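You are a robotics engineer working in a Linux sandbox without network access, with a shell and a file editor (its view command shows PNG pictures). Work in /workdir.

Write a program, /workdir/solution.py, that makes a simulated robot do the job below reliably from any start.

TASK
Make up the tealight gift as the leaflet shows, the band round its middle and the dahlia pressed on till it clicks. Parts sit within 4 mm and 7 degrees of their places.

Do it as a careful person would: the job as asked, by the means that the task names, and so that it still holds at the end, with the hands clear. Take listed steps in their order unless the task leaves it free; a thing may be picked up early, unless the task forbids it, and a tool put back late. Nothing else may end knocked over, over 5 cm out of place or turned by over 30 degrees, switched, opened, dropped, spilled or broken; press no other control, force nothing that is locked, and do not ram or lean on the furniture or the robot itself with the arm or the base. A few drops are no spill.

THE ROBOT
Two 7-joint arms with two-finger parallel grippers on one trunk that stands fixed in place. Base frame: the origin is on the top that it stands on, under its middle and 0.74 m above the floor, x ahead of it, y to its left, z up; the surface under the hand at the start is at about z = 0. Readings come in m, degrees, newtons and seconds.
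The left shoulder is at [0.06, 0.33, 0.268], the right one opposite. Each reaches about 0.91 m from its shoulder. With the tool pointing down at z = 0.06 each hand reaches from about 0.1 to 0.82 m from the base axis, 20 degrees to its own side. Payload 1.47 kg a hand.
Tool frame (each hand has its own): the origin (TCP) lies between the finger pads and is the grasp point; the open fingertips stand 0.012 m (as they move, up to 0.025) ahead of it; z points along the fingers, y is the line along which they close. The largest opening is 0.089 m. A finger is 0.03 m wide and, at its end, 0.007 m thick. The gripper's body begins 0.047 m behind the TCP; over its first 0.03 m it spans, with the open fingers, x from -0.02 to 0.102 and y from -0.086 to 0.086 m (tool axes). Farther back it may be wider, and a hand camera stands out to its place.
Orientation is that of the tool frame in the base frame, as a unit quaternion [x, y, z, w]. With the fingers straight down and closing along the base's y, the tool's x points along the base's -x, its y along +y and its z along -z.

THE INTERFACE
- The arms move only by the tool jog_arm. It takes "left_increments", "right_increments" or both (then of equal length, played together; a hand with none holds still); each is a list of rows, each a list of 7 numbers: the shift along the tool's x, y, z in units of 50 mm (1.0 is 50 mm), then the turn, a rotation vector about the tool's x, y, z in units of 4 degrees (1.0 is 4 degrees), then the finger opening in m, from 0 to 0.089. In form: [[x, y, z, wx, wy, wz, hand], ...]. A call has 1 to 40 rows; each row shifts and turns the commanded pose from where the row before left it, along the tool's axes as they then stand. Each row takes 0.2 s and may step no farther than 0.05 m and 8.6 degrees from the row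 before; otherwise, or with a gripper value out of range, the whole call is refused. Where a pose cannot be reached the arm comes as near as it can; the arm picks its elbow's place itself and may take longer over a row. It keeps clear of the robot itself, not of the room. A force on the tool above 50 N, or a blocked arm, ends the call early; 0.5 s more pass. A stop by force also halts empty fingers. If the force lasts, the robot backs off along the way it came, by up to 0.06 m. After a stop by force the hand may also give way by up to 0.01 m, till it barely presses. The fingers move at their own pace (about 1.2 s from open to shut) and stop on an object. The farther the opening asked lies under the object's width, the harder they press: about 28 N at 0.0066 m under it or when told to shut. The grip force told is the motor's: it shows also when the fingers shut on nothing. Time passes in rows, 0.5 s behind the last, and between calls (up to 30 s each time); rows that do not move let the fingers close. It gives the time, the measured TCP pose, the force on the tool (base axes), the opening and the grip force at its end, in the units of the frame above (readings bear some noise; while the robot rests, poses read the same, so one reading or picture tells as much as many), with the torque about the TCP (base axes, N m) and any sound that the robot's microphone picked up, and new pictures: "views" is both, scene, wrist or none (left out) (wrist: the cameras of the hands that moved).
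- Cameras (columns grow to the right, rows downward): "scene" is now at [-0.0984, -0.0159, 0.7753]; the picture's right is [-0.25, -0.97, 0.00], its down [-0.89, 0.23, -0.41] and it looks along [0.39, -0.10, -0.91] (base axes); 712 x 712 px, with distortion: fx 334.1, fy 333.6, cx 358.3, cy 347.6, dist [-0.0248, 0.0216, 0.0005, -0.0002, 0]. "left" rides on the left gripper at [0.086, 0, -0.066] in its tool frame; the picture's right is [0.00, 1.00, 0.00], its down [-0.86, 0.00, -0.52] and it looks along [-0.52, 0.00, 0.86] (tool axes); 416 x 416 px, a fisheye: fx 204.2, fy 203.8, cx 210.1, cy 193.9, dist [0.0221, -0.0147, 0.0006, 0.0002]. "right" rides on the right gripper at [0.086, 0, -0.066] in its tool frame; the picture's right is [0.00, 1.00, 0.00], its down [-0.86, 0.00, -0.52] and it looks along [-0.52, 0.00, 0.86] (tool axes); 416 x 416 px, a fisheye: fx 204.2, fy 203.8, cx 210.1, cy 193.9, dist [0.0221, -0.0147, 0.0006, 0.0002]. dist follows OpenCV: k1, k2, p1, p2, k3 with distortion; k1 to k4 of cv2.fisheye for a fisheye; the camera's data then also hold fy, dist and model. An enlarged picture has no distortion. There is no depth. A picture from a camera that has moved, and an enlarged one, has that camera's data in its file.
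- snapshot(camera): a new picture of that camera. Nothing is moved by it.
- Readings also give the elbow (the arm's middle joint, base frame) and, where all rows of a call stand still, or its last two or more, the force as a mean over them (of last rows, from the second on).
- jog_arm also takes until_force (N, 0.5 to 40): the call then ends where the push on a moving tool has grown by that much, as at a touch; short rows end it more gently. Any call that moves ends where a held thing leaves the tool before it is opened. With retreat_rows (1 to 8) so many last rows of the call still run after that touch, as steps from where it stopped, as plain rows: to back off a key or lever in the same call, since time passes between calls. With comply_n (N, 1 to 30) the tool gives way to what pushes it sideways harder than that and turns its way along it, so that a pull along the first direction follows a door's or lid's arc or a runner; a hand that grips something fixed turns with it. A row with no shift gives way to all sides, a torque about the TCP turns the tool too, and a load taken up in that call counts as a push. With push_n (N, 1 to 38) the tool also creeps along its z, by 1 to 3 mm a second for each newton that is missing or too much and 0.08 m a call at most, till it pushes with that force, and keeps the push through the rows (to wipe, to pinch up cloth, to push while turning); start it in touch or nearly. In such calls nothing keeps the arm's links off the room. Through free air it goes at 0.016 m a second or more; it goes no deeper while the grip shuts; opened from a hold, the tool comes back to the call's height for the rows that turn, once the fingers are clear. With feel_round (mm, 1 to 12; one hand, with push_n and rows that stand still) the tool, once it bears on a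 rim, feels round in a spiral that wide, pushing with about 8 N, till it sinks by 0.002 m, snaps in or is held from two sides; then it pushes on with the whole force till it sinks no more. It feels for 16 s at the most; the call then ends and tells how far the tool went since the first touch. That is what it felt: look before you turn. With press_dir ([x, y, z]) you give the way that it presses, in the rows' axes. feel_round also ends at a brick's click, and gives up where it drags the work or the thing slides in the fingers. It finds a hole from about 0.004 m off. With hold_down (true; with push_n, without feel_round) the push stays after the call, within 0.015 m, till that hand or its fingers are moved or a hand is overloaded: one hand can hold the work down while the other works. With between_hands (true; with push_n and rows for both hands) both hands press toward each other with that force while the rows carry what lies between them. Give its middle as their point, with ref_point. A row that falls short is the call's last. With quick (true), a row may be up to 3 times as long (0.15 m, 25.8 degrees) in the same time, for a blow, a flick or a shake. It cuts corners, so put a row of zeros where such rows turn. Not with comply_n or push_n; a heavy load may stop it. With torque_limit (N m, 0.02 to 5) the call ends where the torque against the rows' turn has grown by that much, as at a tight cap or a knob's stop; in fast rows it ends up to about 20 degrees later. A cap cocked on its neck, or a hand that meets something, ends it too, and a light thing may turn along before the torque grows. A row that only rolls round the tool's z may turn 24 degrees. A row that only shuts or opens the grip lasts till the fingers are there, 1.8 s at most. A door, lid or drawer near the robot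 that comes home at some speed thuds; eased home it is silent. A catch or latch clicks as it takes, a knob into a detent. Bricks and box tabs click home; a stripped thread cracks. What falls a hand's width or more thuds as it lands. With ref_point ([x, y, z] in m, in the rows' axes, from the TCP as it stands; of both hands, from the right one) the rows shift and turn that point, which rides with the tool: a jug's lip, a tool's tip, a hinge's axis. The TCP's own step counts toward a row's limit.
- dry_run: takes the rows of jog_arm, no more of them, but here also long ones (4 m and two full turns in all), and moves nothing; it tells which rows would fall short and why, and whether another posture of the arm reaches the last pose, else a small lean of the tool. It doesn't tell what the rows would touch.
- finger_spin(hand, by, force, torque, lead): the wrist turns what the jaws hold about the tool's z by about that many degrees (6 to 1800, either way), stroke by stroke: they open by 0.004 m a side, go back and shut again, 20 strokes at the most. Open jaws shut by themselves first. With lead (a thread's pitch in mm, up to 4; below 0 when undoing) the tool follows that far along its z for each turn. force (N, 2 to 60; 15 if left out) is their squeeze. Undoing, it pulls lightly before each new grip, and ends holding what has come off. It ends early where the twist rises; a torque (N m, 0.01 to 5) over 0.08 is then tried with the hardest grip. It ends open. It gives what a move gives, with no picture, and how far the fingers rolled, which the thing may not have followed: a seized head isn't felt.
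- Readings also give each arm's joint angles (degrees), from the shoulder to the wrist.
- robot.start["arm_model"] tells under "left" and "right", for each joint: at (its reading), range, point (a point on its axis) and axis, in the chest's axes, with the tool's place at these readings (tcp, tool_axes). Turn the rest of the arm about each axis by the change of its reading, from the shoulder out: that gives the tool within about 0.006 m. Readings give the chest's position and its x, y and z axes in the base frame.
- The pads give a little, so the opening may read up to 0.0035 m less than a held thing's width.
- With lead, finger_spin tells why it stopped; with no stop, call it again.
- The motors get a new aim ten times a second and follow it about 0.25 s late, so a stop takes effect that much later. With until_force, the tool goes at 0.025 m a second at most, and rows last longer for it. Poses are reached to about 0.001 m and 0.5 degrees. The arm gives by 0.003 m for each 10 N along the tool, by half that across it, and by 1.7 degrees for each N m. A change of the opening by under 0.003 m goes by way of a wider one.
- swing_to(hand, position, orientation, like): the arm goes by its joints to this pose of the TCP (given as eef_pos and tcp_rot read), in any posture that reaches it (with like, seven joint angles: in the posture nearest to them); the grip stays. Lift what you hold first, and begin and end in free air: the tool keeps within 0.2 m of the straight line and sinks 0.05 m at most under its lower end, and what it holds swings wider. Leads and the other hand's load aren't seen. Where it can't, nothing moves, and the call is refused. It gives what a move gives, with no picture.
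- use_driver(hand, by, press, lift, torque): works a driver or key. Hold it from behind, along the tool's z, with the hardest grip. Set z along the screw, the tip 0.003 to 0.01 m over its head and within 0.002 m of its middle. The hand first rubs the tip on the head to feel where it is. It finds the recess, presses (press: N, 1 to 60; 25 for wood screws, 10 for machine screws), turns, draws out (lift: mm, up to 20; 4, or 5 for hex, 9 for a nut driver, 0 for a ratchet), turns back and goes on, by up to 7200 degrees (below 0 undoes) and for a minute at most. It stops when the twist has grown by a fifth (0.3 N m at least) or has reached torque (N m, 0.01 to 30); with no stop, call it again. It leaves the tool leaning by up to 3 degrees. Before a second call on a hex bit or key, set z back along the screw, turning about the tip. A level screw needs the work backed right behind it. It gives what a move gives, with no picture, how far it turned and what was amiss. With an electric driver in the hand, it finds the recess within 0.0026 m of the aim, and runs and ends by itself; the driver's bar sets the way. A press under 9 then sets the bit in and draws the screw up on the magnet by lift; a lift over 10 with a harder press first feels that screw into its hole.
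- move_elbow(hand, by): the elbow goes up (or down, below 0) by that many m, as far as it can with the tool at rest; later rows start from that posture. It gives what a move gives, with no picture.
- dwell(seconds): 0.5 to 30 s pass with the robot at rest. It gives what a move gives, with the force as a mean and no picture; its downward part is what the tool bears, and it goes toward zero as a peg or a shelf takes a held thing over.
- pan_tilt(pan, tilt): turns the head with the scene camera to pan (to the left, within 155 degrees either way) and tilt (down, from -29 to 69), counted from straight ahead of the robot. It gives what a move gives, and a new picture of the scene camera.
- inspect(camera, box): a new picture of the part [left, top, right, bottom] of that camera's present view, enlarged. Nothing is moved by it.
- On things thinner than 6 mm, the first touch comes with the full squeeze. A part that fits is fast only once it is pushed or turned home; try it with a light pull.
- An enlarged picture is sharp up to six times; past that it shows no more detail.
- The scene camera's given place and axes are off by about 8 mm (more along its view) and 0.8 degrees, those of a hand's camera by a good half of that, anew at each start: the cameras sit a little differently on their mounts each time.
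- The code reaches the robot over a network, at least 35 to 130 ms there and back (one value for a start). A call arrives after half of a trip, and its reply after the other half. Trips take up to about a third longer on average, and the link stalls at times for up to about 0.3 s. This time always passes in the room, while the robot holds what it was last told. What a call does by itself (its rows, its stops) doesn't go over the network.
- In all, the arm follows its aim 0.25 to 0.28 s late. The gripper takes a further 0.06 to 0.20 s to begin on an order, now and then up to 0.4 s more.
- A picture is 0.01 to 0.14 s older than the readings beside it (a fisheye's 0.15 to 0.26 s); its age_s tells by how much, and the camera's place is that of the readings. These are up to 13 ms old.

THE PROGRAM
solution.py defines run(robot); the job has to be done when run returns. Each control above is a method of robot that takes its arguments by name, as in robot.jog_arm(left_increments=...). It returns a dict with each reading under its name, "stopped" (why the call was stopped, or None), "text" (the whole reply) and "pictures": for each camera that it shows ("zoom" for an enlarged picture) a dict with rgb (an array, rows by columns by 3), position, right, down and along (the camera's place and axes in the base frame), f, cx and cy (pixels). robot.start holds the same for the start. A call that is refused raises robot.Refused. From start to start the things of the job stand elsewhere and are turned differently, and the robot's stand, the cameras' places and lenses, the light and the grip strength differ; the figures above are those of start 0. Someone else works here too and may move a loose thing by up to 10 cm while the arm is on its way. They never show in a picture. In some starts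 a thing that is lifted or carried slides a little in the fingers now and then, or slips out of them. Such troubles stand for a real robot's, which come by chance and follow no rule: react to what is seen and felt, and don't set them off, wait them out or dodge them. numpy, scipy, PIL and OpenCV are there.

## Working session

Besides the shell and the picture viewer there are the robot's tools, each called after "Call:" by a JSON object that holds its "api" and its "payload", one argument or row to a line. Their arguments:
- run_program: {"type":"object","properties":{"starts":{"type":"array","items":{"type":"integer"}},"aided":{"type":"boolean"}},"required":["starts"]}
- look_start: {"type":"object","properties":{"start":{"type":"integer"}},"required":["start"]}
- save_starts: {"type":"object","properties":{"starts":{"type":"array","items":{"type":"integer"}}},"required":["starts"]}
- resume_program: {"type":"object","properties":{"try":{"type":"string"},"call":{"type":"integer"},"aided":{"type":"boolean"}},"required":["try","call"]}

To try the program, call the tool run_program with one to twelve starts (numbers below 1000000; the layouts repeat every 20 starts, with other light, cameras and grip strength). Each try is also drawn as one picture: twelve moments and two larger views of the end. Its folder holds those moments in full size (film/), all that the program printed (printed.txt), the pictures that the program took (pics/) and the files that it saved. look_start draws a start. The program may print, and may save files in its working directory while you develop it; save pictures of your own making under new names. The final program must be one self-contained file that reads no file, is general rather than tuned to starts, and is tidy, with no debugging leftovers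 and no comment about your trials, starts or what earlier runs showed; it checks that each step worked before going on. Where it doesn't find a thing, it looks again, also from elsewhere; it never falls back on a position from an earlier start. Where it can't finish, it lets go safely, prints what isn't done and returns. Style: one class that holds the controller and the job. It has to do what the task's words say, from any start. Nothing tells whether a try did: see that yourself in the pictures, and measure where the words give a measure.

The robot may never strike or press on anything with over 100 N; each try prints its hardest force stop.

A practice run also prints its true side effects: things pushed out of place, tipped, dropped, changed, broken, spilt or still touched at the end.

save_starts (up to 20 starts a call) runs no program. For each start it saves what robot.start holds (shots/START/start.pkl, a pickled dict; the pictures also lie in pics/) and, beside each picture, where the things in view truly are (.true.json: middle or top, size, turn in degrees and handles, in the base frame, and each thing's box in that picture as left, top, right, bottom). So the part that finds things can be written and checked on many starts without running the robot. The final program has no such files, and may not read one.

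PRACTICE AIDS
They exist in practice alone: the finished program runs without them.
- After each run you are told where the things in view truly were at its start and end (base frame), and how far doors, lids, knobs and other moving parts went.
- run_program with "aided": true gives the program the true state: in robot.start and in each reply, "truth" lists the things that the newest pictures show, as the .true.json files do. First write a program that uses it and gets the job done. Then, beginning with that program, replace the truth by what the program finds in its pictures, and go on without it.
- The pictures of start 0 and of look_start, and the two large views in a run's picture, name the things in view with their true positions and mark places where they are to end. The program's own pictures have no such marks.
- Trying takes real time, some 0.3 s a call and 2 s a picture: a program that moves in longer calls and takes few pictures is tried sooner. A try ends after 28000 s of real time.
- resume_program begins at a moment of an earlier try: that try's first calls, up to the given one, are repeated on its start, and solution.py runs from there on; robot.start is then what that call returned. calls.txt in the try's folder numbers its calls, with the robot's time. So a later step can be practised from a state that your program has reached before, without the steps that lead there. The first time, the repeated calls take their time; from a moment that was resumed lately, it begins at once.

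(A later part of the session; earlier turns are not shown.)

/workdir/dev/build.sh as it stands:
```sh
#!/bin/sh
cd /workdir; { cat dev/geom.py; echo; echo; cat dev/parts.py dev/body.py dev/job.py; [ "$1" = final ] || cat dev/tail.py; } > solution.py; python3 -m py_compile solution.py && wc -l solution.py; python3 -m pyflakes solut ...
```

```bash
cd /workdir; sed -n 1,400p dev/job.py
```

```text
# ---------------------------------------------------------------- the controller and the job

SLOTS = (('peach', 60), ('peach', -60), ('ivory', 20), ('ivory', -20))
TRAY_FLOOR, LID_SEAT, BAND_TOP = 1.3, 4.5, 25.8
OVERHANG = 37
LEANS = (0, 10, -10, 20, -20, 35, 50)
WORK_ZONE = block(95, 50, 40)


def sits_at(part, goal, tolerance=3.0):
    """Whether a part was measured to lie at a pose, in any of its symmetric turns."""
    if not part.sure:
        return False
    T, points = inv(goal) @ part.T, part.kind.body.points
    askew = abs(wrap(heading(T), 180)) if part.kind.period == 180 else 0
    return max(distance(goal, part.T), askew) < tolerance and abs(apply(T, points) - points)[:, 2].max() < 3 * MM


def either_way(T):
    return [T, T @ HALF_TURN]


def facing(T, direction):
    """T or its half turn, whichever points more like the other pose."""
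    return T if T[:3, 0] @ direction[:3, 0] > 0 else T @ HALF_TURN


class GiftMaker:
    """Keeps a model of the table and works from it; a step that goes wrong raises RuntimeError and is redone."""

    def __init__(self, robot):
        self.robot, self.reading, self.moving = robot, robot.start, False
        self.hands = [SimpleNamespace(name=name, side=side, aim=None, opening=80.0, mount=np.eye(4), part=None,
                                      grip=None, source=None) for name, side in (('left', 1), ('right', -1))]
        self.parts = [self.new_part(name) for name in 'lid tray dahlia band peach peach ivory ivory'.split()]
        self.furniture = [(POLE, pose())] + [(SHOULDER, level(shoulder(hand), 0)) for hand in self.hands]
        self.board = self.bench = self.reserved = None
        self.scene_error = np.eye(4)
        self.clicked = False

    # ------------------------------------------------------------ the model of the table

    @staticmethod
    def new_part(name, T=None):
        return SimpleNamespace(name=name, kind=KINDS[name], T=T, sure=False, roll=0, failed=[])

    def part(self, name):
        """The part of that name, which has to have been seen."""
        part = next((p for p in self.parts if p.name == name), None)
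        if part and part.T is None:
            raise RuntimeError(f'the {name} is nowhere to be seen')
        return part

    def others(self, *skip):
        return [p for p in self.parts if p.T is not None and not any(p is s for s in skip)]

    def riders(self, base):
        """The loose parts that move along with the tray or the box."""
        if base.T is None or base.name not in ('tray', 'box'):
            return []
        names, size = (('peach', 'ivory'), (75, 12, 6)) if base.name == 'tray' else (('band',), (96, 8, 6))
        return [p for p in self.others(*(hand.part for hand in self.hands))
                if p.name in names and (abs(difference(base.T, p.T)[:3]) < size).all()]

    def note(self, part, T):
        """Records that a part has moved, with what rides on it."""
        for rider in self.riders(part):
            rider.T = T @ inv(part.T) @ rider.T
        part.T = T

    def room(self, model, T, *skip):
        """The gap between a placed shape and the parts or furniture around it."""
        return min([gap(model, T, p.kind.body, p.T) for p in self.others(*skip) if distance(p.T, T) < 260]
                   + [gap(model, T, *thing) - 8 for thing in self.furniture])

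    def hand_room(self, hand, T, narrow, wide, *skip):
        """The gap around a hand at a pose; below 0 also where it is out of reach or meets the board or table."""
        model = hand_shape(round(narrow), round(wide))
        if strain(hand, T) == np.inf or not self.above_floor(model, T, 0.7):
            return -1
        return min([self.room(model, T, *skip)] + [gap(model, T, hand_shape(50, 50), self.tool(other))
                                                   for other in self.hands if other is not hand and other.part])

    def above_floor(self, model, T, margin):
        low = bottom(model, T)
        return low > 8 + margin or (low > margin and gap(model, T, BOARD, self.board) > margin)

    def lies_well(self, part):
        """Whether a part lies upright and level on the board, so that it can be gripped exactly."""
        d = difference(self.board, part.T)
        return not part.roll and tilt(part.T) < 2 and (abs(d[:3]) < (155, 385, 2.5)).all()

    # ------------------------------------------------------------ moving the arms

    def tool(self, hand):
        T = pose(self.reading[hand.name + '_eef_pos'])
        T[:3, :3] = Rotation.from_quat(self.reading[hand.name + '_tcp_rot']).as_matrix()
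        return T

    def finger_gap(self, hand):
        return self.reading[hand.name + '_finger_gap'] / MM

    def order(self, control, **arguments):
        """Runs a control of the robot, listens, and checks that the hands still hold their parts."""
        self.reading = getattr(self.robot, control)(**arguments)
        self.moving = control != 'dwell'
        self.clicked |= any(line.startswith('heard') and ('snap' in line or 'click' in line)
                            for line in self.reading['text'].splitlines())
        for hand in self.hands:
            if hand.part:
                self.note(hand.part, self.tool(hand) @ hand.grip)
        for hand in self.hands:
            if hand.part and abs(self.finger_gap(hand) - hand.part.kind.width) > 5:
                part, hand.part = hand.part, None
                raise RuntimeError(f'the {part.name} slipped out of the fingers')

    def move_together(self, goals, step=30.0, turn=8.0, touch=None):
        """Moves hands straight to their goals, or till they meet a force of touch N; tells whether they did."""
        starts = [self.tool(hand) if hand.aim is None else hand.aim for hand, _ in goals]
        n = max(path_length(hand, start, T, step, turn) for start, (hand, T) in zip(starts, goals))
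        rows = {}
        for start, (hand, T) in zip(starts, goals):
            path, hand.aim = straight_path(hand, start, T, n), None
            rows[hand.name + '_increments'] = [
                (difference(a, b) / [50, 50, 50, 4, 4, 4]).round(5).tolist() + [float(hand.opening * MM)]
                for a, b in zip(path, path[1:])]
        guard = {'until_force': touch} if touch else {}
        for k in range(0, n, 40):
            self.order('jog_arm', **{key: value[k:k + 40] for key, value in rows.items()}, **guard)
            stopped = self.reading['stopped']
            if stopped and touch and 'as was asked' in stopped:
                return True
            if stopped:
                raise RuntimeError(stopped)
        for start, (hand, T) in zip(starts, goals):
            miss = difference(T, self.tool(hand))
            if np.linalg.norm(miss[:3]) > 8 or np.linalg.norm(miss[3:]) > 3:
                raise RuntimeError(f'the {hand.name} hand fell short of its goal')
            # Part of the miss is chance; the rest, more of it after a long way, shows where the arm really aims.
            share = min(1, 0.4 + np.linalg.norm(T[:3, 3] - start[:3, 3]) / 0.15)
            hand.aim = T @ motion(share * np.append(miss[:3] * MM, np.radians(miss[3:])))
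        return False

    def move(self, hand, T, **how):
        return self.move_together([(hand, T)], **how)

    def settle(self, hand, T, tolerance=0.45):
        """Moves a hand till its reading agrees with the pose."""
        for _ in range(8):
            if (abs(difference(T, self.tool(hand))) < tolerance * np.array([1, 1, 1.5, 0.8, 0.8, 0.6])).all():
                break
            self.move(hand, T, step=12)

    def set_fingers(self, hand, opening):
        hand.opening = opening
        self.order('jog_arm', **{hand.name + '_increments': [[0, 0, 0, 0, 0, 0, float(opening * MM)]]})

    def swing(self, hand, T):
        hand.aim = None
        self.order('swing_to', hand=hand.name, position=T[:3, 3].tolist(), like=posture(hand, T),
                   orientation=Rotation.from_matrix(T[:3, :3]).as_quat().tolist())
        if self.reading['stopped']:
            raise RuntimeError(self.reading['stopped'])

    def go(self, hand, T):
        """Takes an empty hand through free air to a pose."""
        def is_clear(path, margin):
            return self.board is None or all(self.hand_room(hand, U, 40, 75) > margin for U in path[1:-1])

        here = self.tool(hand)
        if path_length(hand, here, T, 160, 25) > 1 or not is_clear(straight_path(hand, here, T, 6), 5):
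            if here[2, 3] < 0.15:
                self.move(hand, at_least(160, here))
            high = at_least(160, T)
            ways = [[high]] + [[pose((x, y, 0.32)) @ pose(-high[:3, 3]) @ high, high] for x, y in (
                (0.33, np.clip(T[1, 3], -0.15, 0.15)), (0.36, 0.25 * hand.side))]
            for way in ways:
                stops = [self.tool(hand)] + way
                if all(is_clear(swing_path(hand, a, b), 8) for a, b in zip(stops, way)):
                    break
            else:
                raise RuntimeError(f'the {hand.name} hand has no clear way')
            for stop in way:
                self.swing(hand, stop)
        if np.linalg.norm(difference(self.tool(hand), T)) > 3:
            self.move(hand, T)

    def park(self, hand):
        """Takes a hand up and aside, from where its camera overlooks that side of the table."""
        self.go(hand, pose((0.30, 0.43 * hand.side, 0.45), 180) @ DOWN)

    def travel(self, hand, T):
        """Takes a hand to a pose after the other one, if idle, has made way."""
        for other in self.hands:
            if other is not hand and not other.part:
                self.park(other)
        self.go(hand, T)

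    # ------------------------------------------------------------ looking

    def zoom(self, camera, uv, size):
        """An enlarged picture of the square that holds these pixels."""
        uv = np.clip(uv, 0, size - 1)
        half = np.clip(np.ptp(uv, axis=0).max() / 2 + 3, 35, size // 2 - 1)
        centre = np.clip((uv.min(0) + uv.max(0)) / 2, half, size - 1 - half)
        box = [int(value) for value in (*(centre - half), *(centre + half))]
        return self.robot.inspect(camera=camera, box=box)['pictures']['zoom']

    def photo(self, hand, points):
        """An enlarged view of these points from a hand at rest."""
        if self.moving:
            self.order('dwell', seconds=0.5)
        tool, lens = self.tool(hand), self.robot.start['pictures'][hand.name]
        q = apply(inv(tool @ MOUNT), points)
        r = np.hypot(q[:, :1], q[:, 1:2]) + 1e-9
        picture = self.zoom(hand.name, q[:, :2] / r * np.arctan2(r, q[:, 2:]) * lens['f'] + [lens['cx'], lens['cy']],
                            len(lens['rgb']))
        T = camera_pose(picture)
        T[:3, 3] = tool[:3, 3] - T[:3, :3] @ inv(MOUNT)[:3, 3]
        fingers = [planes_of(apply(self.tool(h), solid * MM)) for h in self.hands
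                   for solid in finger_solids(self.finger_gap(h) - 1, self.finger_gap(h) + 1)]
        return make_view(picture, T @ hand.mount, fingers)

    def photo_of(self, hand, part, margin):
        points = part.kind.body.points
        return self.photo(hand, apply(part.T, points + np.sign(points.round(6)) * [margin * MM, margin * MM, 0]))

    def showing(self, view, part):
        """The view, with the parts that may hide this one."""
        hiding = [solid for p in self.others(part) if distance(p.T, part.T) < 150
                  and gap(p.kind.body, p.T, part.kind.body, part.T) < 25 for solid in solids_at(p.kind.body, p.T)]
        return SimpleNamespace(**{**vars(view), 'blockers': view.blockers + hiding})

    def scene_views(self):
        head = self.robot.pan_tilt(pan=0, tilt=62)['pictures']['scene']
        whole = make_view(head, camera_pose(head))
        pictures = [self.zoom('scene', project(whole, corners((0.06, 0.58), (y - 0.22, y + 0.22), (0,))),
                              len(head['rgb'])) for y in (0.38, 0, -0.38)]
        return [make_view(picture, self.scene_error @ camera_pose(picture)) for picture in pictures]

    def overview(self, hand):
        y = self.tool(hand)[1, 3] * 0.85
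        return self.photo(hand, corners((0.08, 0.54), (y - 0.22, y + 0.22), (0,)))

    def calibrate(self, hand):
        """Finds how a hand's camera sits on its mount, from views of the board's grid."""
        for y in (40, 130, -40):
            pairs = []
            for yaw, lean in ((10, 30), (40, -10), (110, 15), (170, 35), (200, -5)):
                T = pose(yaw=yaw * hand.side) @ DOWN @ pose(pitch=lean)
                T[:3, 3] = (0.33, y * MM * hand.side, BOARD_TOP) - apply(T @ MOUNT, [0, 0, 0.19])
                if pairs:
                    self.move(hand, T)
                else:
                    hand.mount = np.eye(4)
                    self.travel(hand, T)
                view = self.photo(hand, apply(T @ MOUNT, corners((-0.6, 0.6), (-0.6, 0.5), (1,))))
                pairs.append((view.T, *pose_over_grid(view)))
            pairs = [(told, seen) for told, seen, marks in pairs if marks > 60]
            if len(pairs) >= 4:
                hand.mount, misfit = mount_error(pairs)
                if np.median(abs(misfit).max(1)) < 0.7:
                    return
        raise RuntimeError(f"the {hand.name} camera can't be checked against the board's grid")

    def get_bearings(self):
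        """Finds the board, and corrects all three cameras."""
        for hand in self.hands:
            self.park(hand)
        self.scene_error = np.eye(4)
        seen, quality = find_board(self.scene_views())
        if quality < 0.3:
            raise RuntimeError('the board is nowhere to be seen')
        self.board = level(seen, BOARD_TOP)
        self.furniture[3:] = [(BACKDROP, self.board)]
        views = []
        for hand in self.hands:
            self.calibrate(hand)
            self.park(hand)
            views.append(self.overview(hand))
        board, quality = fit(views, BOARD, self.board, [30, 30, 0, 0, 0, 2], reach=8, tolerance=1.2)
        if quality < 0.4:
            raise RuntimeError("the board's edges don't show clearly")
        self.board, self.scene_error = board, board @ inv(seen)
        self.furniture[3:] = [(BACKDROP, board)]

    def search(self, views, wanted):
        """Looks for the wanted parts in views from one place; gives those that don't show."""
        evidence = colour_evidence(table_map(views, self.board))
        for name in [part.name for part in wanted]:
            taken = near(self.board @ shift(x=480), 300, 270)
            for other in self.others(*wanted):
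                if evidence[other.name] is evidence[name]:
                    taken |= near(other.T, 26, 26)
            T, score = find_part(name, evidence, views[0].T[:3, 3], taken)
            if score < 0.42:
                continue
            part = min((p for p in wanted if p.name == name), key=lambda p: 1e3 if p.T is None else distance(p.T, T))
            wanted = [p for p in wanted if p is not part]
            if part.T is None:
                part.T = T
            elif not part.sure or distance(part.T, T) > 8:
                riders = self.riders(part) if distance(part.T, T) > 8 else []
                for moved in [part] + riders:
                    moved.sure = False
                    moved.T = facing(T, part.T) if moved is part else moved.T
                wanted += [p for p in riders if not any(p is w for w in wanted)]
        return wanted

    def survey(self):
        """Finds all parts, first with the head's camera, then from other places with those of the hands."""
        for hand in self.hands:
            self.park(hand)
        settled = [p for base in self.others() for p in self.riders(base) if p.sure]
        missing = self.search(self.scene_views(), [p for p in self.parts if not any(p is s for s in settled)])
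        for lookout, hand in itertools.product((None, 0.13), self.hands):
            if missing:
                if lookout:
                    self.travel(hand, pose((0.33, lookout * hand.side, 0.36), 180) @ DOWN)
                missing = self.search([self.overview(hand)], missing)

    def locate(self, part, plan):
        """Measures a part from two or three places around the planned grasp."""
        hand, hover = plan.hand, shift(z=60) @ plan.start @ plan.grasp
        axes = pose(yaw=heading(hover @ DOWN))
        around = [axes @ shift(x, y, 55) @ inv(axes) @ hover
                  for x, y in ((70, 0), (40, 70), (40, -70), (0, 80), (0, -80), (-40, 0))]
        around = [T for T in around if self.hand_room(hand, T, 40, 75) > 10]
        hand.opening, views, part.sure = plan.opening, [], False
        for place in around[:1] + [hover] + around[1:2]:
            self.travel(hand, place)
            views.append(self.showing(self.photo_of(hand, part, 28), part))
            if len(views) > 1 or not around:
                T, quality = find_pose(views, part.kind, part.T, self.board)
                if quality > 0.5:
                    part.T, part.sure = T, True
                    part.roll = band_roll(views, T) if part.name == 'band' else 0
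                    return
        raise RuntimeError(f'the {part.name} is not where it was')

    def look_again(self, view, part, doubt=6):
        """Corrects the place of a part that lies about where it was; tells whether it showed there."""
        T, quality = measure([self.showing(view, part)], part.kind, [(part.T, 0)], doubt)
        part.sure = quality > 0.4
        if part.sure:
            self.note(part, T)
        return part.sure

    def confirm(self, hand, part):
        if not self.look_again(self.photo_of(hand, part, 14), part):
            raise RuntimeError(f'the {part.name} is not where it was')

    def check_grip(self, hand):
        """Measures how the held part sits in the fingers now."""
        part, view = hand.part, self.photo_of(hand, hand.part, 10)
        tool = self.tool(hand)
        T, quality = fit([view], part.kind.outline, part.T, [5, 0.7, 5, 0, 6, 0.5], tool[:3, :3])
        if quality < 0.35 or np.linalg.norm(difference(part.T, T)[:3]) > 7:
            raise RuntimeError(f'the {part.name} has shifted in the fingers')
        hand.grip, part.T = inv(tool) @ T, T

    # ------------------------------------------------------------ planning

    def route(self, hand, part, start, grip, goal):
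        """The ends of the lowest clear, level way for a part held by grip from start to above goal; or None."""
        body, width, riders = part.kind.body, part.kind.width, self.riders(part)
        for lift in (24, 32, 42, 56):
            height = max(bottom(body, goal), 8) + lift - min(12, max(0, bottom(body, goal) - 12))
            a, b = (shift(z=height - bottom(body, T)) @ T @ inv(grip) for T in (start, goal))
            if all(self.room(body, T @ grip, part, *riders) > 3.5 and self.hand_room(hand, T, width, width, part) > 3.5
                   for T in straight_path(hand, a, b, path_length(hand, a, b, 18, 12))):
                return a, b
        return None

    def plan(self, part, goals=(), hands=None, leans=LEANS, turns=None, offsets=None, height=None):
        """The easiest clear way to grip a part and take it to one of the goals (none: only to grip it); or None."""
        width, riders = part.kind.width, self.riders(part)
        starts = [part.T @ pose(yaw=turn) for turn in turns or range(0, 360, part.kind.period)]
        grasps = [(hand, grasp_pose(width, (height or part.kind.grip) + extra, offset, lean),
                   1.5 * abs(lean) + 0.3 * abs(offset) + 15 * extra)
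                  for hand, lean, offset, extra in itertools.product(
                      hands or self.hands, leans, offsets or part.kind.offsets, (0,) if height else (0, 3))]
        queue = []
        for g, (hand, grasp, price) in enumerate(grasps):
            ends = [(e, strain(hand, goal @ grasp) + 0.03 * distance(goal, part.T), wrist_angle(hand, goal @ grasp),
                     azimuth(hand, goal)) for e, goal in enumerate(goals)]
            for s, start in enumerate(starts):
                T = start @ grasp
                cost = price + max(strain(hand, T), strain(hand, at_least(160, T))) + 50 * sum(
                    name == hand.name and np.linalg.norm(difference(T, U)) < 25 for name, U in part.failed)
                wrist, bearing = wrist_angle(hand, T), azimuth(hand, start)
                queue += [(cost + more + 0.15 * abs(hand.side * (w - wrist) + b - bearing), 0, g, s, e)
                          for e, more, w, b in ends or [(0, 0.05 * abs(wrist), wrist, bearing)] if cost + more < np.inf]

        def crowding(room):
            return np.inf if room < 0.7 else 4 * max(0, 10 - room)

        @cache
```

```bash
cd /workdir; sed -n 400,784p dev/job.py; cat dev/tail.py dev/lib.py
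```

```text
        @cache
        def at_start(g, s):
            hand, grasp, _ = grasps[g]
            path = [starts[s] @ grasp, starts[s] @ shift(z=20) @ grasp, shift(z=60) @ starts[s] @ grasp]
            return min((price + crowding(min(self.hand_room(hand, T, width, opening, part, *riders) for T in path)),
                        opening) for opening, price in ((width + 18, 0), (width + 9, 12)))

        @cache
        def at_goal(g, e):
            hand, grasp, _ = grasps[g]
            bases = [p for p in self.others() if distance(p.T, goals[e]) < 65 and p.name in ('tray', 'band', 'box')]
            skip = [part, *riders, *bases, *(rider for base in bases for rider in self.riders(base))]
            return crowding(self.hand_room(hand, goals[e] @ grasp, width, width + 10, *skip))

        heapq.heapify(queue)
        blocked = 0
        while queue and blocked < 25:
            cost, stage, g, s, e = heapq.heappop(queue)
            hand, grasp, _ = grasps[g]
            if stage < (2 if goals else 1):
                cost += at_goal(g, e) if stage else at_start(g, s)[0]
                if cost < np.inf:
                    heapq.heappush(queue, (cost, stage + 1, g, s, e))
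            elif not goals or self.route(hand, part, starts[s], inv(grasp), goals[e]):
                return SimpleNamespace(part=part, hand=hand, grasp=grasp, start=starts[s], opening=at_start(g, s)[1],
                                       goal=goals[e] if goals else None, cost=cost)
            else:
                blocked += 1
        return None

    def free_spots(self, part):
        """Some nearby poses on the board that both hands reach, away from other parts and the reserved zone."""
        places = [self.board @ shift(x, y) @ pose(yaw=90) for x in range(-120, 101, 20) for y in range(-300, 301, 20)]
        places = [T for T in places if all(270 < distance(T, shoulder(hand)) < 620 for hand in self.hands)]
        spots = []
        for margin in (25, 12):
            for T in sorted(places, key=lambda T: distance(T, part.T)):
                if (len(spots) < 8 and all(distance(T, U) > 50 for U in spots + [part.T])
                        and gap(part.kind.body, T, *self.reserved) > 10 and self.room(part.kind.body, T, part) > margin):
                    spots.append(T)
            if len(spots) > 2:
                break
        return [T @ pose(yaw=yaw) for T in spots for yaw in range(0, 360, 180 if part.kind.offsets is ALONG else 45)]

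    def choose_bench(self):
        """Picks the place to work at: along the board, in reach of both hands, with few parts in the way."""
        zone, loose = shape([WORK_ZONE], spacing=8), self.others(self.part('tray'))

        def cost(T):
            gaps = [gap(p.kind.body, p.T, zone, T) for p in loose if distance(p.T, T) < 230]
            return sum(100 if g < 0 else max(0, 20 - g) for g in gaps) + 0.15 * distance(T, pose((0.33, 0, 0)))

        self.bench = min((pose((x * MM, y * MM, BOARD_TOP), heading(self.board) + 90)
                          for x in range(300, 371, 14) for y in range(-120, 121, 20)), key=cost)
        self.reserved = (zone, self.bench)

    # ------------------------------------------------------------ picking and placing

    def grasp(self, plan, also_see=None):
        """Grips a part as planned, after a last look from above."""
        hand, part = plan.hand, plan.part
        part.T, hand.opening = plan.start, plan.opening
        part.failed.append((hand.name, part.T @ plan.grasp))
        self.travel(hand, shift(z=60) @ part.T @ plan.grasp)
        if abs(self.finger_gap(hand) - plan.opening) > 2:
            self.set_fingers(hand, plan.opening)
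        for seen in filter(None, (part, also_see)):
            self.confirm(hand, seen)
        T = part.T @ plan.grasp
        self.settle(hand, part.T @ shift(z=24) @ plan.grasp, 1.0)
        if self.move(hand, T, step=5, touch=4) and self.move(hand, T, step=3, touch=4):
            raise RuntimeError(f'the fingers met something beside the {part.name}')
        self.settle(hand, T, 0.7)
        self.set_fingers(hand, 0)
        part.sure = False
        if abs(self.finger_gap(hand) - part.kind.width) > 4.5:
            self.release(hand, plan.opening)
            raise RuntimeError(f'the fingers missed the {part.name}')
        part.failed.pop()
        x, _, z, _, pitch, _ = difference(self.tool(hand), T)
        hand.part, hand.source = part, part.T
        hand.grip = pose((x * MM, 0, z * MM), pitch=pitch) @ inv(plan.grasp)

    def release(self, hand, opening=None):
        """Lets go and lifts the hand off."""
        part, hand.part = hand.part, None
        self.set_fingers(hand, opening or part.kind.width + 10)
        self.move(hand, shift(z=60) @ self.tool(hand), step=15)

    def carry(self, hand, goals):
        """Carries the held part to above the first of the goals that it has a clear way to."""
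        for goal in goals:
            ends = self.route(hand, hand.part, hand.part.T, hand.grip, goal)
            if ends:
                self.move(hand, ends[0], step=10)
                self.move(hand, ends[1], step=20, turn=6)
                return
        raise RuntimeError(f'the {hand.part.name} has no clear way')

    def lower(self, hand, goal, entry, force, tolerance=0.45):
        """Lines the held part up at the entry height, lowers it till it bears, and gives its height over the goal."""
        self.settle(hand, shift(z=entry) @ goal @ inv(hand.grip), tolerance)
        for _ in range(2):
            self.move(hand, shift(z=-3) @ goal @ inv(hand.grip), step=3, touch=force)
            height = (hand.part.T[2, 3] - goal[2, 3]) / MM
            if height < 2:
                break
        return height

    def put_down(self, hand, goal):
        self.carry(hand, [goal])
        if self.lower(hand, goal, 14, 2, 1.5) > 9:
            raise RuntimeError(f'something lies under the {hand.part.name}')
        self.release(hand)

    def set_aside(self, part):
        """Moves a measured part to a free spot on the board; a band that has rolled over is turned up on the way."""
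        spots, plans = self.free_spots(part), []
        if part.roll:
            # It is set down on an edge, from which it tips onto its bottom.
            goals = [rolled(T, -70 * np.sign(part.roll)) for T in spots]
            goals = [shift(z=8 - bottom(part.kind.outline, T)) @ T for T in goals]
            plans = [self.plan(part, [T @ pose(yaw=turn) for T in goals], turns=[turn], leans=(-20, 50))
                     for turn in (0, 180)]
        plan = min(filter(None, plans), key=lambda p: p.cost, default=None) or (spots and self.plan(part, spots))
        if not plan:
            raise RuntimeError(f"the {part.name} can't be moved from where it lies")
        self.grasp(plan)
        self.put_down(plan.hand, plan.goal)
        part.T, part.roll = level(plan.goal, BOARD_TOP), 0

    def fetch(self, part, goals=(), **choices):
        """Grips a part for one of the goals and gives the plan.

        Gives None if the part turns out to be there already, or if it or its neighbour had to be set aside first.
        """
        plan = (goals and self.plan(part, goals, **choices)) or self.plan(part)
        if not plan:
            part, goals = min(self.others(part), key=lambda p: gap(p.kind.body, p.T, part.kind.body, part.T)), ()
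            plan = self.plan(part)
        if not plan:
            raise RuntimeError(f"the {part.name} can't be reached")
        self.locate(part, plan)
        if any(sits_at(part, goal) for goal in goals) and not part.roll:
            return None
        plan = goals and self.lies_well(part) and self.plan(part, goals, **choices)
        if not plan:
            return self.set_aside(part)
        self.grasp(plan)
        return plan

    def make_room(self, *staying):
        """Sets one part aside that lies in the reserved zone; tells whether there was one."""
        for part in self.others(*staying):
            if gap(part.kind.body, part.T, *self.reserved) < 0:
                self.fetch(part)
                return True
        return False

    def assemble(self, plan, base, entry, force):
        """Puts the held part in or on another one, looking at both from close by before each try."""
        hand, part, seat = plan.hand, plan.part, inv(base.T) @ plan.goal
        for nudge in (0, 0, 0.8, -0.8):
            sides = sorted((65, -65), key=lambda y: distance(part.T, base.T @ seat @ shift(y=y)))
            self.carry(hand, [base.T @ seat @ shift(x, y) for x in (35, 0) for y in sides])
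            self.check_grip(hand)
            self.confirm(hand, base)
            goal = base.T @ seat @ shift(x=nudge)
            self.carry(hand, [goal])
            self.clicked = False
            if self.lower(hand, goal, entry, force) < 2.5:
                return goal
        raise RuntimeError(f"the {part.name} won't go on the {base.name}")

    # ------------------------------------------------------------ the steps of the leaflet

    def place_tray(self):
        tray = self.part('tray')
        if not self.make_room(tray):
            plan = self.fetch(tray, either_way(self.bench))
            if plan:
                self.put_down(plan.hand, plan.goal)

    def add_tealight(self, name, slot):
        tray = self.part('tray')
        goal = tray.T @ shift(slot, 0, TRAY_FLOOR)
        loose = [p for p in self.others() if p.name == name and not sits_at(p, tray.T @ shift(-slot, 0, TRAY_FLOOR))]
        if not loose:
            raise RuntimeError(f'one {name} tealight is nowhere to be seen')
        light = min(loose, key=lambda p: distance(p.T, goal))
        for other in self.others(light):
            if other is not tray and gap(other.kind.body, other.T, light.kind.body, goal) < 2.5:
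                along = difference(goal, other.T)[0]
                if other.sure and other.kind is TEALIGHT and abs(along) > 36.5:
                    goal = goal @ shift(x=-np.sign(along) * max(0, 39 - abs(along)))
                elif gap(other.kind.body, other.T, light.kind.body, goal) < -1:
                    return self.fetch(other, either_way(tray.T @ shift(
                        min((x for n, x in SLOTS if n == other.name), default=0,
                            key=lambda x: distance(other.T, tray.T @ shift(x))), 0, TRAY_FLOOR)), leans=(90,))
        plan = self.fetch(light, either_way(goal), leans=(0,), height=11)
        if plan:
            self.assemble(plan, tray, 20, 2)
            self.release(plan.hand)
            view = self.photo_of(plan.hand, tray, 10)
            for part in [tray] + self.riders(tray):
                self.look_again(view, part, 4)

    def close_lid(self):
        lid, tray = self.part('lid'), self.part('tray')
        seat = tray.T @ shift(z=LID_SEAT)
        if sits_at(lid, seat):
            self.parts = [self.new_part('box', level(lid.T, BOARD_TOP))] + [
                p for p in self.parts if p.name in ('dahlia', 'band')]
            return
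        plan = self.fetch(lid, either_way(seat), leans=LEANS[:5])
        if plan:
            self.assemble(plan, tray, 17.5, 3)
            self.release(plan.hand)

    def fit_band(self):
        """The band's bottom has to pass under the tray, so it goes on where the box overhangs the board's edge."""
        box, band = self.part('box'), self.part('band')
        side = 1 if self.board[1, 3] < -0.04 else -1
        outer, inner = self.hands[::side]
        edge = self.board @ shift(difference(self.board, self.bench)[0], side * (390 + OVERHANG - 84)) @ pose(
            yaw=90 * side)
        bench, entry, box.T = facing(self.bench, edge), edge @ shift(112, 0, -8), facing(box.T, edge)
        threaded = bool(self.riders(box))
        if not threaded:
            lane = np.vstack([apply(T, WORK_ZONE * MM) for T in (box.T, bench, edge, edge @ shift(50))])
            self.reserved = (shape([lane / MM], spacing=10), pose())
            if self.make_room(box, band):
                return
            if not sits_at(band, entry, 6):
                plan = self.fetch(band, either_way(entry))
                if plan:
                    self.put_down(plan.hand, plan.goal)
                return
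        for part, hand in ((band, outer), (box, inner)):
            if not part.sure:
                plan = self.plan(part, hands=[hand]) or self.plan(part)
                if not plan:
                    raise RuntimeError(f"the {part.name} can't be reached")
                return self.locate(part, plan)

        threaded = threaded and difference(box.T, band.T)[0] < 73
        self.hold(inner, box, -71.5)
        if not threaded:
            self.move(inner, shift(z=1) @ edge @ inv(inner.grip), step=12, turn=3)
            self.settle(inner, edge @ inv(inner.grip))
        band.T = facing(band.T, edge) @ HALF_TURN
        self.hold(outer, band, -3, box)
        if not threaded:
            self.thread(outer, box)
        self.centre_band(outer, inner, bench)

    def hold(self, hand, part, offset, also_see=None):
        """Grips the box or the band with the hand leaning away from where the other hand will be."""
        plan = self.plan(part, hands=[hand], leans=(-12,), turns=[0], offsets=[offset], height=part.kind.grip)
        if not plan:
            raise RuntimeError(f"the {part.name} can't be held for sliding the band on")
        self.grasp(plan, also_see)
        hand.source = None

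    def thread(self, hand, box):
        """Slides the held band over the overhanging end of the box."""
        for depth in (2.2, 1.4, 3.0, 2.2):
            def at(along):
                return level(box.T, BOARD_TOP) @ shift(along, 0, -depth) @ HALF_TURN @ inv(hand.grip)

            self.move(hand, at(110), step=4)
            self.check_grip(hand)
            self.settle(hand, at(101), 0.35)
            if not (self.move(hand, at(91), step=1.5, touch=3.5) or self.move(hand, at(69), step=3, touch=4)):
                return
        raise RuntimeError("the band won't go over the end of the box")

    def centre_band(self, outer, inner, bench):
        """With both hands: lifts the band clear of the board, brings the gift back, slides the band to the middle."""
        def shift_both(T, along, lift, step):
            return self.move_together([(inner, shift(z=lift + 1) @ T @ inv(inner.grip)),
                                       (outer, T @ shift(along, 0, lift) @ HALF_TURN @ inv(outer.grip))],
                                      step=step, turn=3, touch=8 if step < 5 else None)

        box, band = inner.part, outer.part
        here = level(box.T, BOARD_TOP)
        inner.grip = inv(self.tool(inner)) @ here
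        along = difference(here, band.T)[0]
        if shift_both(here, along, 2, 2) or shift_both(bench, along, 2, 10) or shift_both(bench, 0, 1.5, 4):
            raise RuntimeError('the band sticks on the box')
        for _ in range(3):
            self.check_grip(outer)
            self.confirm(outer, box)
            off = difference(box.T, band.T)[0]
            if abs(off) < 0.8:
                break
            self.move(outer, bench @ shift(x=-off) @ inv(bench) @ self.tool(outer), step=2)
        self.move_together([(hand, shift(z=8.3 - bottom(band.kind.body, band.T)) @ self.tool(hand))
                            for hand in (inner, outer)], step=2)
        self.release(inner)
        self.release(outer)
        box.sure = False

    def press_dahlia(self):
        dahlia, band = self.part('dahlia'), self.part('band')
        goals = [band.T @ pose((0, 0, BAND_TOP * MM), yaw) for yaw in range(0, 360, 30)]
        plan = self.fetch(dahlia, goals, leans=LEANS[:3])
        if plan:
            goal = self.assemble(plan, band, 7, 6)
            if not self.clicked:
                self.move(plan.hand, shift(z=-6) @ goal @ inv(plan.hand.grip), step=1, touch=12)
            self.release(plan.hand)

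    def next_step(self):
        """The first thing that the leaflet still asks for, as (what, how); None when the gift is made."""
        if self.scene_error.trace() == 4:
            return 'finding the board', self.get_bearings
        if not self.others():
            return 'finding the parts', self.survey
        if self.bench is None:
            return 'the tray', self.choose_bench
        box = self.part('box')
        if not box:
            tray = self.part('tray')
            empty = [(name, slot) for name, slot in SLOTS
                     if not any(p.name == name and sits_at(p, tray.T @ shift(slot, 0, TRAY_FLOOR)) for p in self.parts)]
            if not self.riders(tray) and not sits_at(tray, self.bench):
                return 'the tray', self.place_tray
            if empty:
                return f'the {empty[0][0]} tealights', lambda: self.add_tealight(*empty[0])
            return 'the lid', self.close_lid
        band = self.part('band')
        if not (box.sure and sits_at(band, level(box.T, BOARD_TOP), 2.5)):
            return 'the band', self.fit_band
        if not sits_at(self.part('dahlia'), band.T @ shift(z=BAND_TOP)):
            return 'the dahlia', self.press_dahlia
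        return None

    def let_go(self):
        """Puts back what the hands still hold, and takes them clear."""
        for hand in self.hands:
            try:
                if hand.part and hand.source is not None:
                    self.put_down(hand, hand.source)
                elif not hand.part and self.tool(hand)[2, 3] < 0.08:
                    self.move(hand, shift(z=60) @ self.tool(hand), step=10)
            except (RuntimeError, self.robot.Refused) as trouble:
                print(f'While letting go: {trouble}.')
                if hand.part:
                    self.move(hand, shift(z=8 - bottom(hand.part.kind.body, hand.part.T)) @ self.tool(hand),
                              step=3, touch=2)
            if hand.part:
                self.release(hand)
        for hand in self.hands:
            self.park(hand)

    def make_gift(self):
        what, troubles, lost = 'finding the board', 0, False
        for _ in range(90):
            try:
                if lost:
                    self.let_go()
                    if self.others():
                        self.survey()
                    lost = False
                step = self.next_step()
                if not step:
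                    what = None if self.clicked else "the dahlia's click, which wasn't heard"
                    break
                what, action = step
                action()
            except (RuntimeError, self.robot.Refused) as trouble:
                print(f'Trouble with {what}: {trouble}.')
                troubles, lost = troubles + 1, True
                if troubles > 14:
                    break
        try:
            self.let_go()
        except (RuntimeError, self.robot.Refused) as trouble:
            print(f"The hands couldn't be taken clear: {trouble}.")
        print(f'Not done: {what}, and whatever follows it on the leaflet.' if what else 'The gift is made up.')


def run(robot):
    GiftMaker(robot).make_gift()


# ================================================================ development only
import pickle, time, traceback
np.set_printoptions(precision=1, suppress=True, linewidth=200)
LOG = []; OUT = open('log.txt', 'w'); G = None
def say(*a): print(f'[{G.n} {G.reading["t"]:.0f}s]', *a, file=OUT, flush=True)
def sh(T): return f'{T[:3,3]*1e3} y{heading(T):.1f} t{tilt(T):.1f}'
class Proxy:
    def __init__(s, r): s.r = r; s.start = r.start; s.Refused = r.Refused
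    def __getattr__(s, name):
        def call(**k):
            r = getattr(s.r, name)(**k); G.n += 1
            if r.get('truth'): G.truth = r['truth']
            if name in ('jog_arm', 'swing_to', 'dwell'):
                extra = [l[:170] for l in r['text'].split('\n') if not l.startswith(('left_', 'right_', 't:', 'chest', 'head')) and 'joints allow' not in l and 'as was asked' not in l]
                F = max(np.linalg.norm(r[h + '_ft_force']) for h in ('left', 'right'))
                if extra or F > 9: say('   !', name, extra, round(F, 1), [np.round(r[h + '_joint angles']).astype(int) for h in ('left', 'right')])
            return r
        return call
_measure, _fit, _find_part, _mount_error = measure, fit, find_part, mount_error
def keep(tag, views, model, T, q):
    LOG.append(dict(tag=tag, n=G.n, views=[SimpleNamespace(**{**vars(v), 'rgb': cv2.imencode('.webp', v.rgb.astype(np.uint8), [cv2.IMWRITE_WEBP_QUALITY, 97])[1]}) for v in views], model=model, T=T, q=q))
def mount_error(p):
    r = _mount_error(p); say('mount', len(p), difference(np.eye(4), r[0]), abs(r[1]).max(1).round(2).tolist()); return r
def find_part(name, *a):
    r = _find_part(name, *a); say('  found', name, sh(r[0]), round(float(r[1]), 2)); return r
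_find_pose = find_pose
def find_pose(views, k, T, B):
    r = _find_pose(views, k, T, B); name = [n for n in KINDS if KINDS[n] is k][0]
    say('  pose', name, len(views), sh(r[0]), round(float(r[1]), 2), 'moved', round(distance(T, r[0]), 1)); keep('pose', views, name, r[0], r[1]); LOG[-1].update(T0=T, B=B); return r
def measure(views, k, guesses, doubt):
    r = _measure(views, k, guesses, doubt)
    if G.inside == 'look_again':
        name = [n for n in KINDS if KINDS[n] is k][0]
        say('  look', name, difference(guesses[0][0], r[0])[[0, 1, 5]], round(float(r[1]), 2)); keep('look', views, name, r[0], r[1]); LOG[-1].update(T0=guesses[0][0])
    return r
def fit(views, model, T, *a, **k):
    r = _fit(views, model, T, *a, **k)
    if G.inside == 'check_grip':
        name = [n for n in KINDS if KINDS[n].outline is model][0]
        say('  grip', name, difference(T, r[0]), round(float(r[1]), 2)); keep('grip', views, name, r[0], r[1]); LOG[-1].update(T0=T)
    if model is BOARD: say('board', sh(r[0]), round(float(r[1]), 2)); keep('board', views, 'board', r[0], r[1])
    return r
class Dev(GiftMaker):
    n = 0; inside = None; truth = None
def spy(name, text=None):
    f = getattr(GiftMaker, name)
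    def g(self, *a, **k):
        old, self.inside, t = self.inside, name, time.process_time()
        try: r = f(self, *a, **k)
        except RuntimeError as e:
            if not getattr(e, 'said', 0): say('TROUBLE in', name, e); e.said = 1
            raise
        finally: self.inside = old
        if text:
            m = text(r, time.process_time() - t, *a, **k)
            if m: say(m)
        return r
    setattr(Dev, name, g)
def tplan(r, t, part, goals=(), **k):
    return f' plan {part.name} {len(goals)} {t:.1f}s ' + (f'{r.hand.name[0]} c{r.cost:.0f} o{r.opening:.0f} lean{tilt(r.grasp@DOWN):.0f} off{r.grasp[0,3]*1e3:.0f} j7 {wrist_angle(r.hand, r.start@r.grasp):.0f}' + (f' -> {sh(r.goal)}' if goals else '') if r else 'NONE')
for n in ('look_again', 'check_grip', 'locate', 'assemble', 'carry', 'go', 'order', 'move_together', 'thread', 'centre_band', 'confirm', 'set_aside', 'hold', 'fetch'): spy(n)
spy('plan', tplan)
spy('grasp', lambda r, t, plan, *a: f' held {plan.part.name} gap {G.finger_gap(plan.hand):.1f}')
spy('lower', lambda r, t, hand, goal, *a: f' lowered {difference(goal, hand.part.T)}')
spy('next_step', lambda r, t: f'STEP {r and r[0]}')
spy('choose_bench', lambda r, t: f'bench {sh(G.bench)}')
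spy('search', lambda r, t, views, wanted: keep('search', views, 'board', G.board, 0) or f'missing {[p.name for p in r]} {t:.1f}s')
def run(robot):
    global G
    G = Dev(Proxy(robot))
    try: G.make_gift()
    except Exception: traceback.print_exc(file=OUT); raise
    finally: pickle.dump(LOG, open('log.pkl', 'wb')); OUT.close()
import pickle,sys,glob,json,time
from PIL import Image
exec(open('/workdir/dev/geom.py').read()); exec(open('/workdir/dev/parts.py').read())
np.set_printoptions(precision=2,suppress=True,linewidth=170)
def sh(T): return f'{T[:3,3]*1e3} {Rotation.from_matrix(T[:3,:3]).as_euler("ZYX",degrees=True)}'
def wview(l): return SimpleNamespace(rgb=l['rgb'].astype(np.float32),f=l['f'],c=l['c'],T=l['T'],blockers=l['blockers'])
def draw(view,model,T,k=1):
    im=cv2.resize(view.rgb.astype(np.uint8),None,fx=k,fy=k,interpolation=cv2.INTER_CUBIC)
    P,uv,o=outline(view,model,T)
    for a in uv: cv2.circle(im,tuple(np.rint(((a+.5)*k-.5)*16).astype(int)),16,(0,255,0),-1,cv2.LINE_AA,4)
    return im
def montage(ims,cols,size,out='/workdir/pics/m.png'):
    ims=[cv2.resize(np.asarray(i,np.uint8),(size,size),interpolation=cv2.INTER_AREA) for i in ims]; ims+=[ims[0]*0]*(-len(ims)%cols)
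    Image.fromarray(np.vstack([np.hstack(ims[i:i+cols]) for i in range(0,len(ims),cols)])).save(out)
def short(t): return t['name'].split()[0 if 'light' in t['name'] else -1]
def layout(n): return list({(t['name'],tuple(t['centre'])):t for g in glob.glob(f'/workdir/shots/{n%20}/pics/*.true.json') for t in json.load(open(g))['things']}.values())
```

```bash
cd /workdir; dev/build.sh
```

```text
1506 solution.py
```

Call:
{"api": "run_program", "payload": {
  "starts": [20]
}}

```text
start 20: the program ran to its end; ended at 447 s after 289 calls; force stops 0; side effects: slim tray broken; picture: runs/020_start20/film.png
truly, at the start (base frame, m): slim card tray middle [0.215, -0.205, 0.018], turned -20.0 degrees; peach tealight middle [0.214, 0.212, 0.017], turned 100.0 degrees; ivory tealight middle [0.374, 0.253, 0.017], turned 179.0 degrees; ivory tealight middle [0.212, 0.042, 0.017], turned -32.0 degrees; peach tealight middle [0.456, 0.17, 0.017], turned 54.0 degrees; slim flowered lid middle [0.477, -0.251, 0.016], turned 97.0 degrees; ribbon band middle [0.342, -0.306, 0.023], turned 168.0 degrees; paper dahlia middle [0.282, -0.378, 0.016], turned 177.0 degrees; leaflet middle [0.634, -0.1, 0.133], turned -90.0 degrees; black project board middle [0.361, -0.1, 0.004], turned -90.0 degrees
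truly, at the end (base frame, m): slim card tray middle [0.216, -0.203, 0.018], turned -20.0 degrees; peach tealight middle [0.214, 0.212, 0.017], turned 100.0 degrees; ivory tealight middle [0.374, 0.253, 0.017], turned 179.0 degrees; ivory tealight middle [0.212, 0.042, 0.017], turned -32.0 degrees; peach tealight middle [0.456, 0.17, 0.017], turned 54.0 degrees; slim flowered lid middle [0.477, -0.251, 0.016], turned 97.0 degrees; ribbon band middle [0.342, -0.306, 0.023], turned 168.0 degrees; paper dahlia middle [0.282, -0.378, 0.016], turned 177.0 degrees
Trouble with the tray: the fingers missed the tray.
Trouble with the tray: the fingers missed the tray.
Trouble with the tray: the tray is not where it was.
Trouble with the tray: the tray is not where it was.
Trouble with the tray: the tray is not where it was.
Trouble with the tray: the tray is not where it was.
Trouble with the tray: the tray is not where it was.
Trouble with the tray: the tray is not where it was.
Trouble with the tray: the tray is not where it was.
Trouble with the tray: the tray is not where it was.
Trouble with the tray: the tray is not where it was.
Trouble with the tray: the tray is not where it was.
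Trouble with the tray: the tray is not where it was.
Trouble with the tray: the tray is not where it was.
Trouble with the tray: the tray is not where it was.
Not done: the tray, and whatever follows it on the leaflet.
```

```bash
cd /workdir; head -70 runs/020_start20/log.txt; ls runs/020_start20 runs/020_start20/pics | head -50
```

```text
[0 0s] STEP finding the board
[6 7s] board [361.1 -98.    8. ] y0.1 t0.9 0.81
[22 33s] mount 5 [ 8.4 -1.5  0.7 -0.2 -0.2  0.3] [0.28, 0.09, 0.21, 0.14, 0.19]
[42 61s] mount 5 [ 3.4 -4.6  4.9  0.1 -0.1 -0.1] [0.25, 0.26, 0.13, 0.21, 0.31]
[46 67s] board [ 361.9 -100.7    8. ] y0.0 t0.0 0.83
[46 67s] STEP finding the parts
[50 67s]   found lid [ 476. -248.    8.] y96.0 t0.0 0.55
[50 67s]   found tray [ 218. -206.    8.] y160.0 t0.0 0.85
[50 67s]   found dahlia [ 286. -382.    8.] y0.0 t0.0 0.64
[50 67s]   found band [ 346. -308.    8.] y170.0 t0.0 0.91
[50 67s]   found peach [216. 212.   8.] y0.0 t0.0 0.84
[50 67s]   found peach [458. 168.   8.] y0.0 t0.0 0.78
[50 67s]   found ivory [214.  42.   8.] y0.0 t0.0 0.84
[50 67s]   found ivory [374. 252.   8.] y0.0 t0.0 0.79
[50 67s] missing [] 2.1s
[50 67s] STEP the tray
[50 67s] bench [328.   0.   8.] y90.0 t0.0
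[50 67s] STEP the tray
[50 67s]  plan tray 2 0.1s l c22 o64 lean0 off-0 j7 54 -> [328.   0.   8.] y90.0 t0.0
[57 80s]   pose tray 2 [ 215.  -204.9   10.6] y160.3 t1.4 0.51 moved 3.2
[57 80s]  plan tray 8 0.1s l c20 o64 lean0 off-25 j7 52 -> [ 241.9 -120.7    8. ] y90.0 t0.0
[60 85s]   look tray [-0.2  0.  -0.1] 0.76
[63 88s]    ! jog_arm ['heard: crack'] 2.6 [array([ 70,  35,   2, 101,  -3,  46,  54]), array([-22, -36,  -1, 111,   0, 104, -22])]
[65 93s] TROUBLE in grasp the fingers missed the tray
[71 97s]   found lid [ 478. -250.    8.] y96.0 t0.0 0.55
[71 97s]   found tray [ 218. -208.    8.] y160.0 t0.0 0.78
[71 97s]   found dahlia [ 286. -382.    8.] y0.0 t0.0 0.64
[71 97s]   found band [ 346. -308.    8.] y170.0 t0.0 0.91
[71 97s]   found peach [216. 212.   8.] y0.0 t0.0 0.84
[71 97s]   found peach [458. 168.   8.] y0.0 t0.0 0.78
[71 97s]   found ivory [214.  42.   8.] y0.0 t0.0 0.84
[71 97s]   found ivory [374. 252.   8.] y0.0 t0.0 0.79
[71 97s] missing [] 2.4s
[71 97s] STEP the tray
[71 97s]  plan tray 2 0.2s l c31 o64 lean0 off-50 j7 50 -> [328.   0.   8.] y90.0 t0.0
[78 109s]   pose tray 2 [ 215.9 -202.5    8. ] y160.0 t0.0 0.5 moved 5.9
[81 115s]   pose tray 3 [ 216.  -202.4    8. ] y159.9 t0.0 0.53 moved 5.9
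[81 115s]  plan tray 2 0.2s l c31 o64 lean0 off-50 j7 50 -> [328.   0.   8.] y90.0 t0.0
[84 121s]   look tray [-0.  -0.   0.1] 0.56
[90 131s] TROUBLE in grasp the fingers missed the tray
[96 134s]   found lid [ 478. -250.    8.] y96.0 t0.0 0.55
[96 134s]   found tray [ 220. -204.    8.] y162.0 t0.0 0.77
[96 134s]   found dahlia [ 286. -382.    8.] y0.0 t0.0 0.64
[96 134s]   found band [ 346. -308.    8.] y170.0 t0.0 0.91
[96 134s]   found peach [216. 212.   8.] y0.0 t0.0 0.84
[96 134s]   found peach [458. 168.   8.] y0.0 t0.0 0.78
[96 134s]   found ivory [214.  42.   8.] y0.0 t0.0 0.84
[96 134s]   found ivory [374. 252.   8.] y0.0 t0.0 0.79
[96 134s] missing [] 2.3s
[96 134s] STEP the tray
[96 134s]  plan tray 2 0.2s l c48 o64 lean20 off-1 j7 55 -> [328.   0.   8.] y90.0 t0.0
[103 147s]   pose tray 2 [ 214.4 -206.1    8. ] y159.9 t0.0 0.35 moved 6.0
[106 153s]   pose tray 3 [ 214.4 -206.3    8. ] y159.9 t0.0 0.38 moved 6.1
[106 153s] TROUBLE in locate the tray is not where it was
[111 160s]   found lid [ 478. -248.    8.] y96.0 t0.0 0.55
[111 160s]   found tray [ 220. -204.    8.] y162.0 t0.0 0.76
[111 160s]   found dahlia [ 286. -382.    8.] y0.0 t0.0 0.64
[111 160s]   found band [ 346. -308.    8.] y170.0 t0.0 0.91
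[111 160s]   found peach [216. 212.   8.] y0.0 t0.0 0.84
[111 160s]   found peach [458. 168.   8.] y0.0 t0.0 0.78
[111 160s]   found ivory [214.  42.   8.] y0.0 t0.0 0.84
[111 160s]   found ivory [374. 252.   8.] y0.0 t0.0 0.79
[111 160s] missing [] 2.3s
[111 160s] STEP the tray
[111 160s]  plan tray 2 0.2s l c48 o64 lean20 off-1 j7 55 -> [328.   0.   8.] y90.0 t0.0
[118 171s]   pose tray 2 [ 214.4 -206.2    8. ] y159.7 t0.0 0.37 moved 6.0
[121 177s]   pose tray 3 [ 214.3 -206.3    8. ] y159.8 t0.0 0.41 moved 6.1
[121 177s] TROUBLE in locate the tray is not where it was
[126 183s]   found lid [ 478. -250.    8.] y96.0 t0.0 0.55
[126 183s]   found tray [ 220. -204.    8.] y162.0 t0.0 0.77
runs/020_start20:
calls.txt
film
film.png
log.pkl
log.txt
pics
printed.txt
solution.py

runs/020_start20/pics:
000_left.json
000_left.png
000_right.json
000_right.png
000_scene.json
000_scene.png
004_scene.json
004_scene.png
005_zoom.json
005_zoom.png
006_zoom.json
006_zoom.png
007_zoom.json
007_zoom.png
012_zoom.json
012_zoom.png
016_zoom.json
016_zoom.png
019_zoom.json
019_zoom.png
023_zoom.json
023_zoom.png
026_zoom.json
026_zoom.png
031_zoom.json
031_zoom.png
036_zoom.json
036_zoom.png
040_zoom.json
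040_zoom.png
043_zoom.json
043_zoom.png
047_zoom.json
047_zoom.png
050_zoom.json
050_zoom.png
055_zoom.json
055_zoom.png
056_scene.json
```

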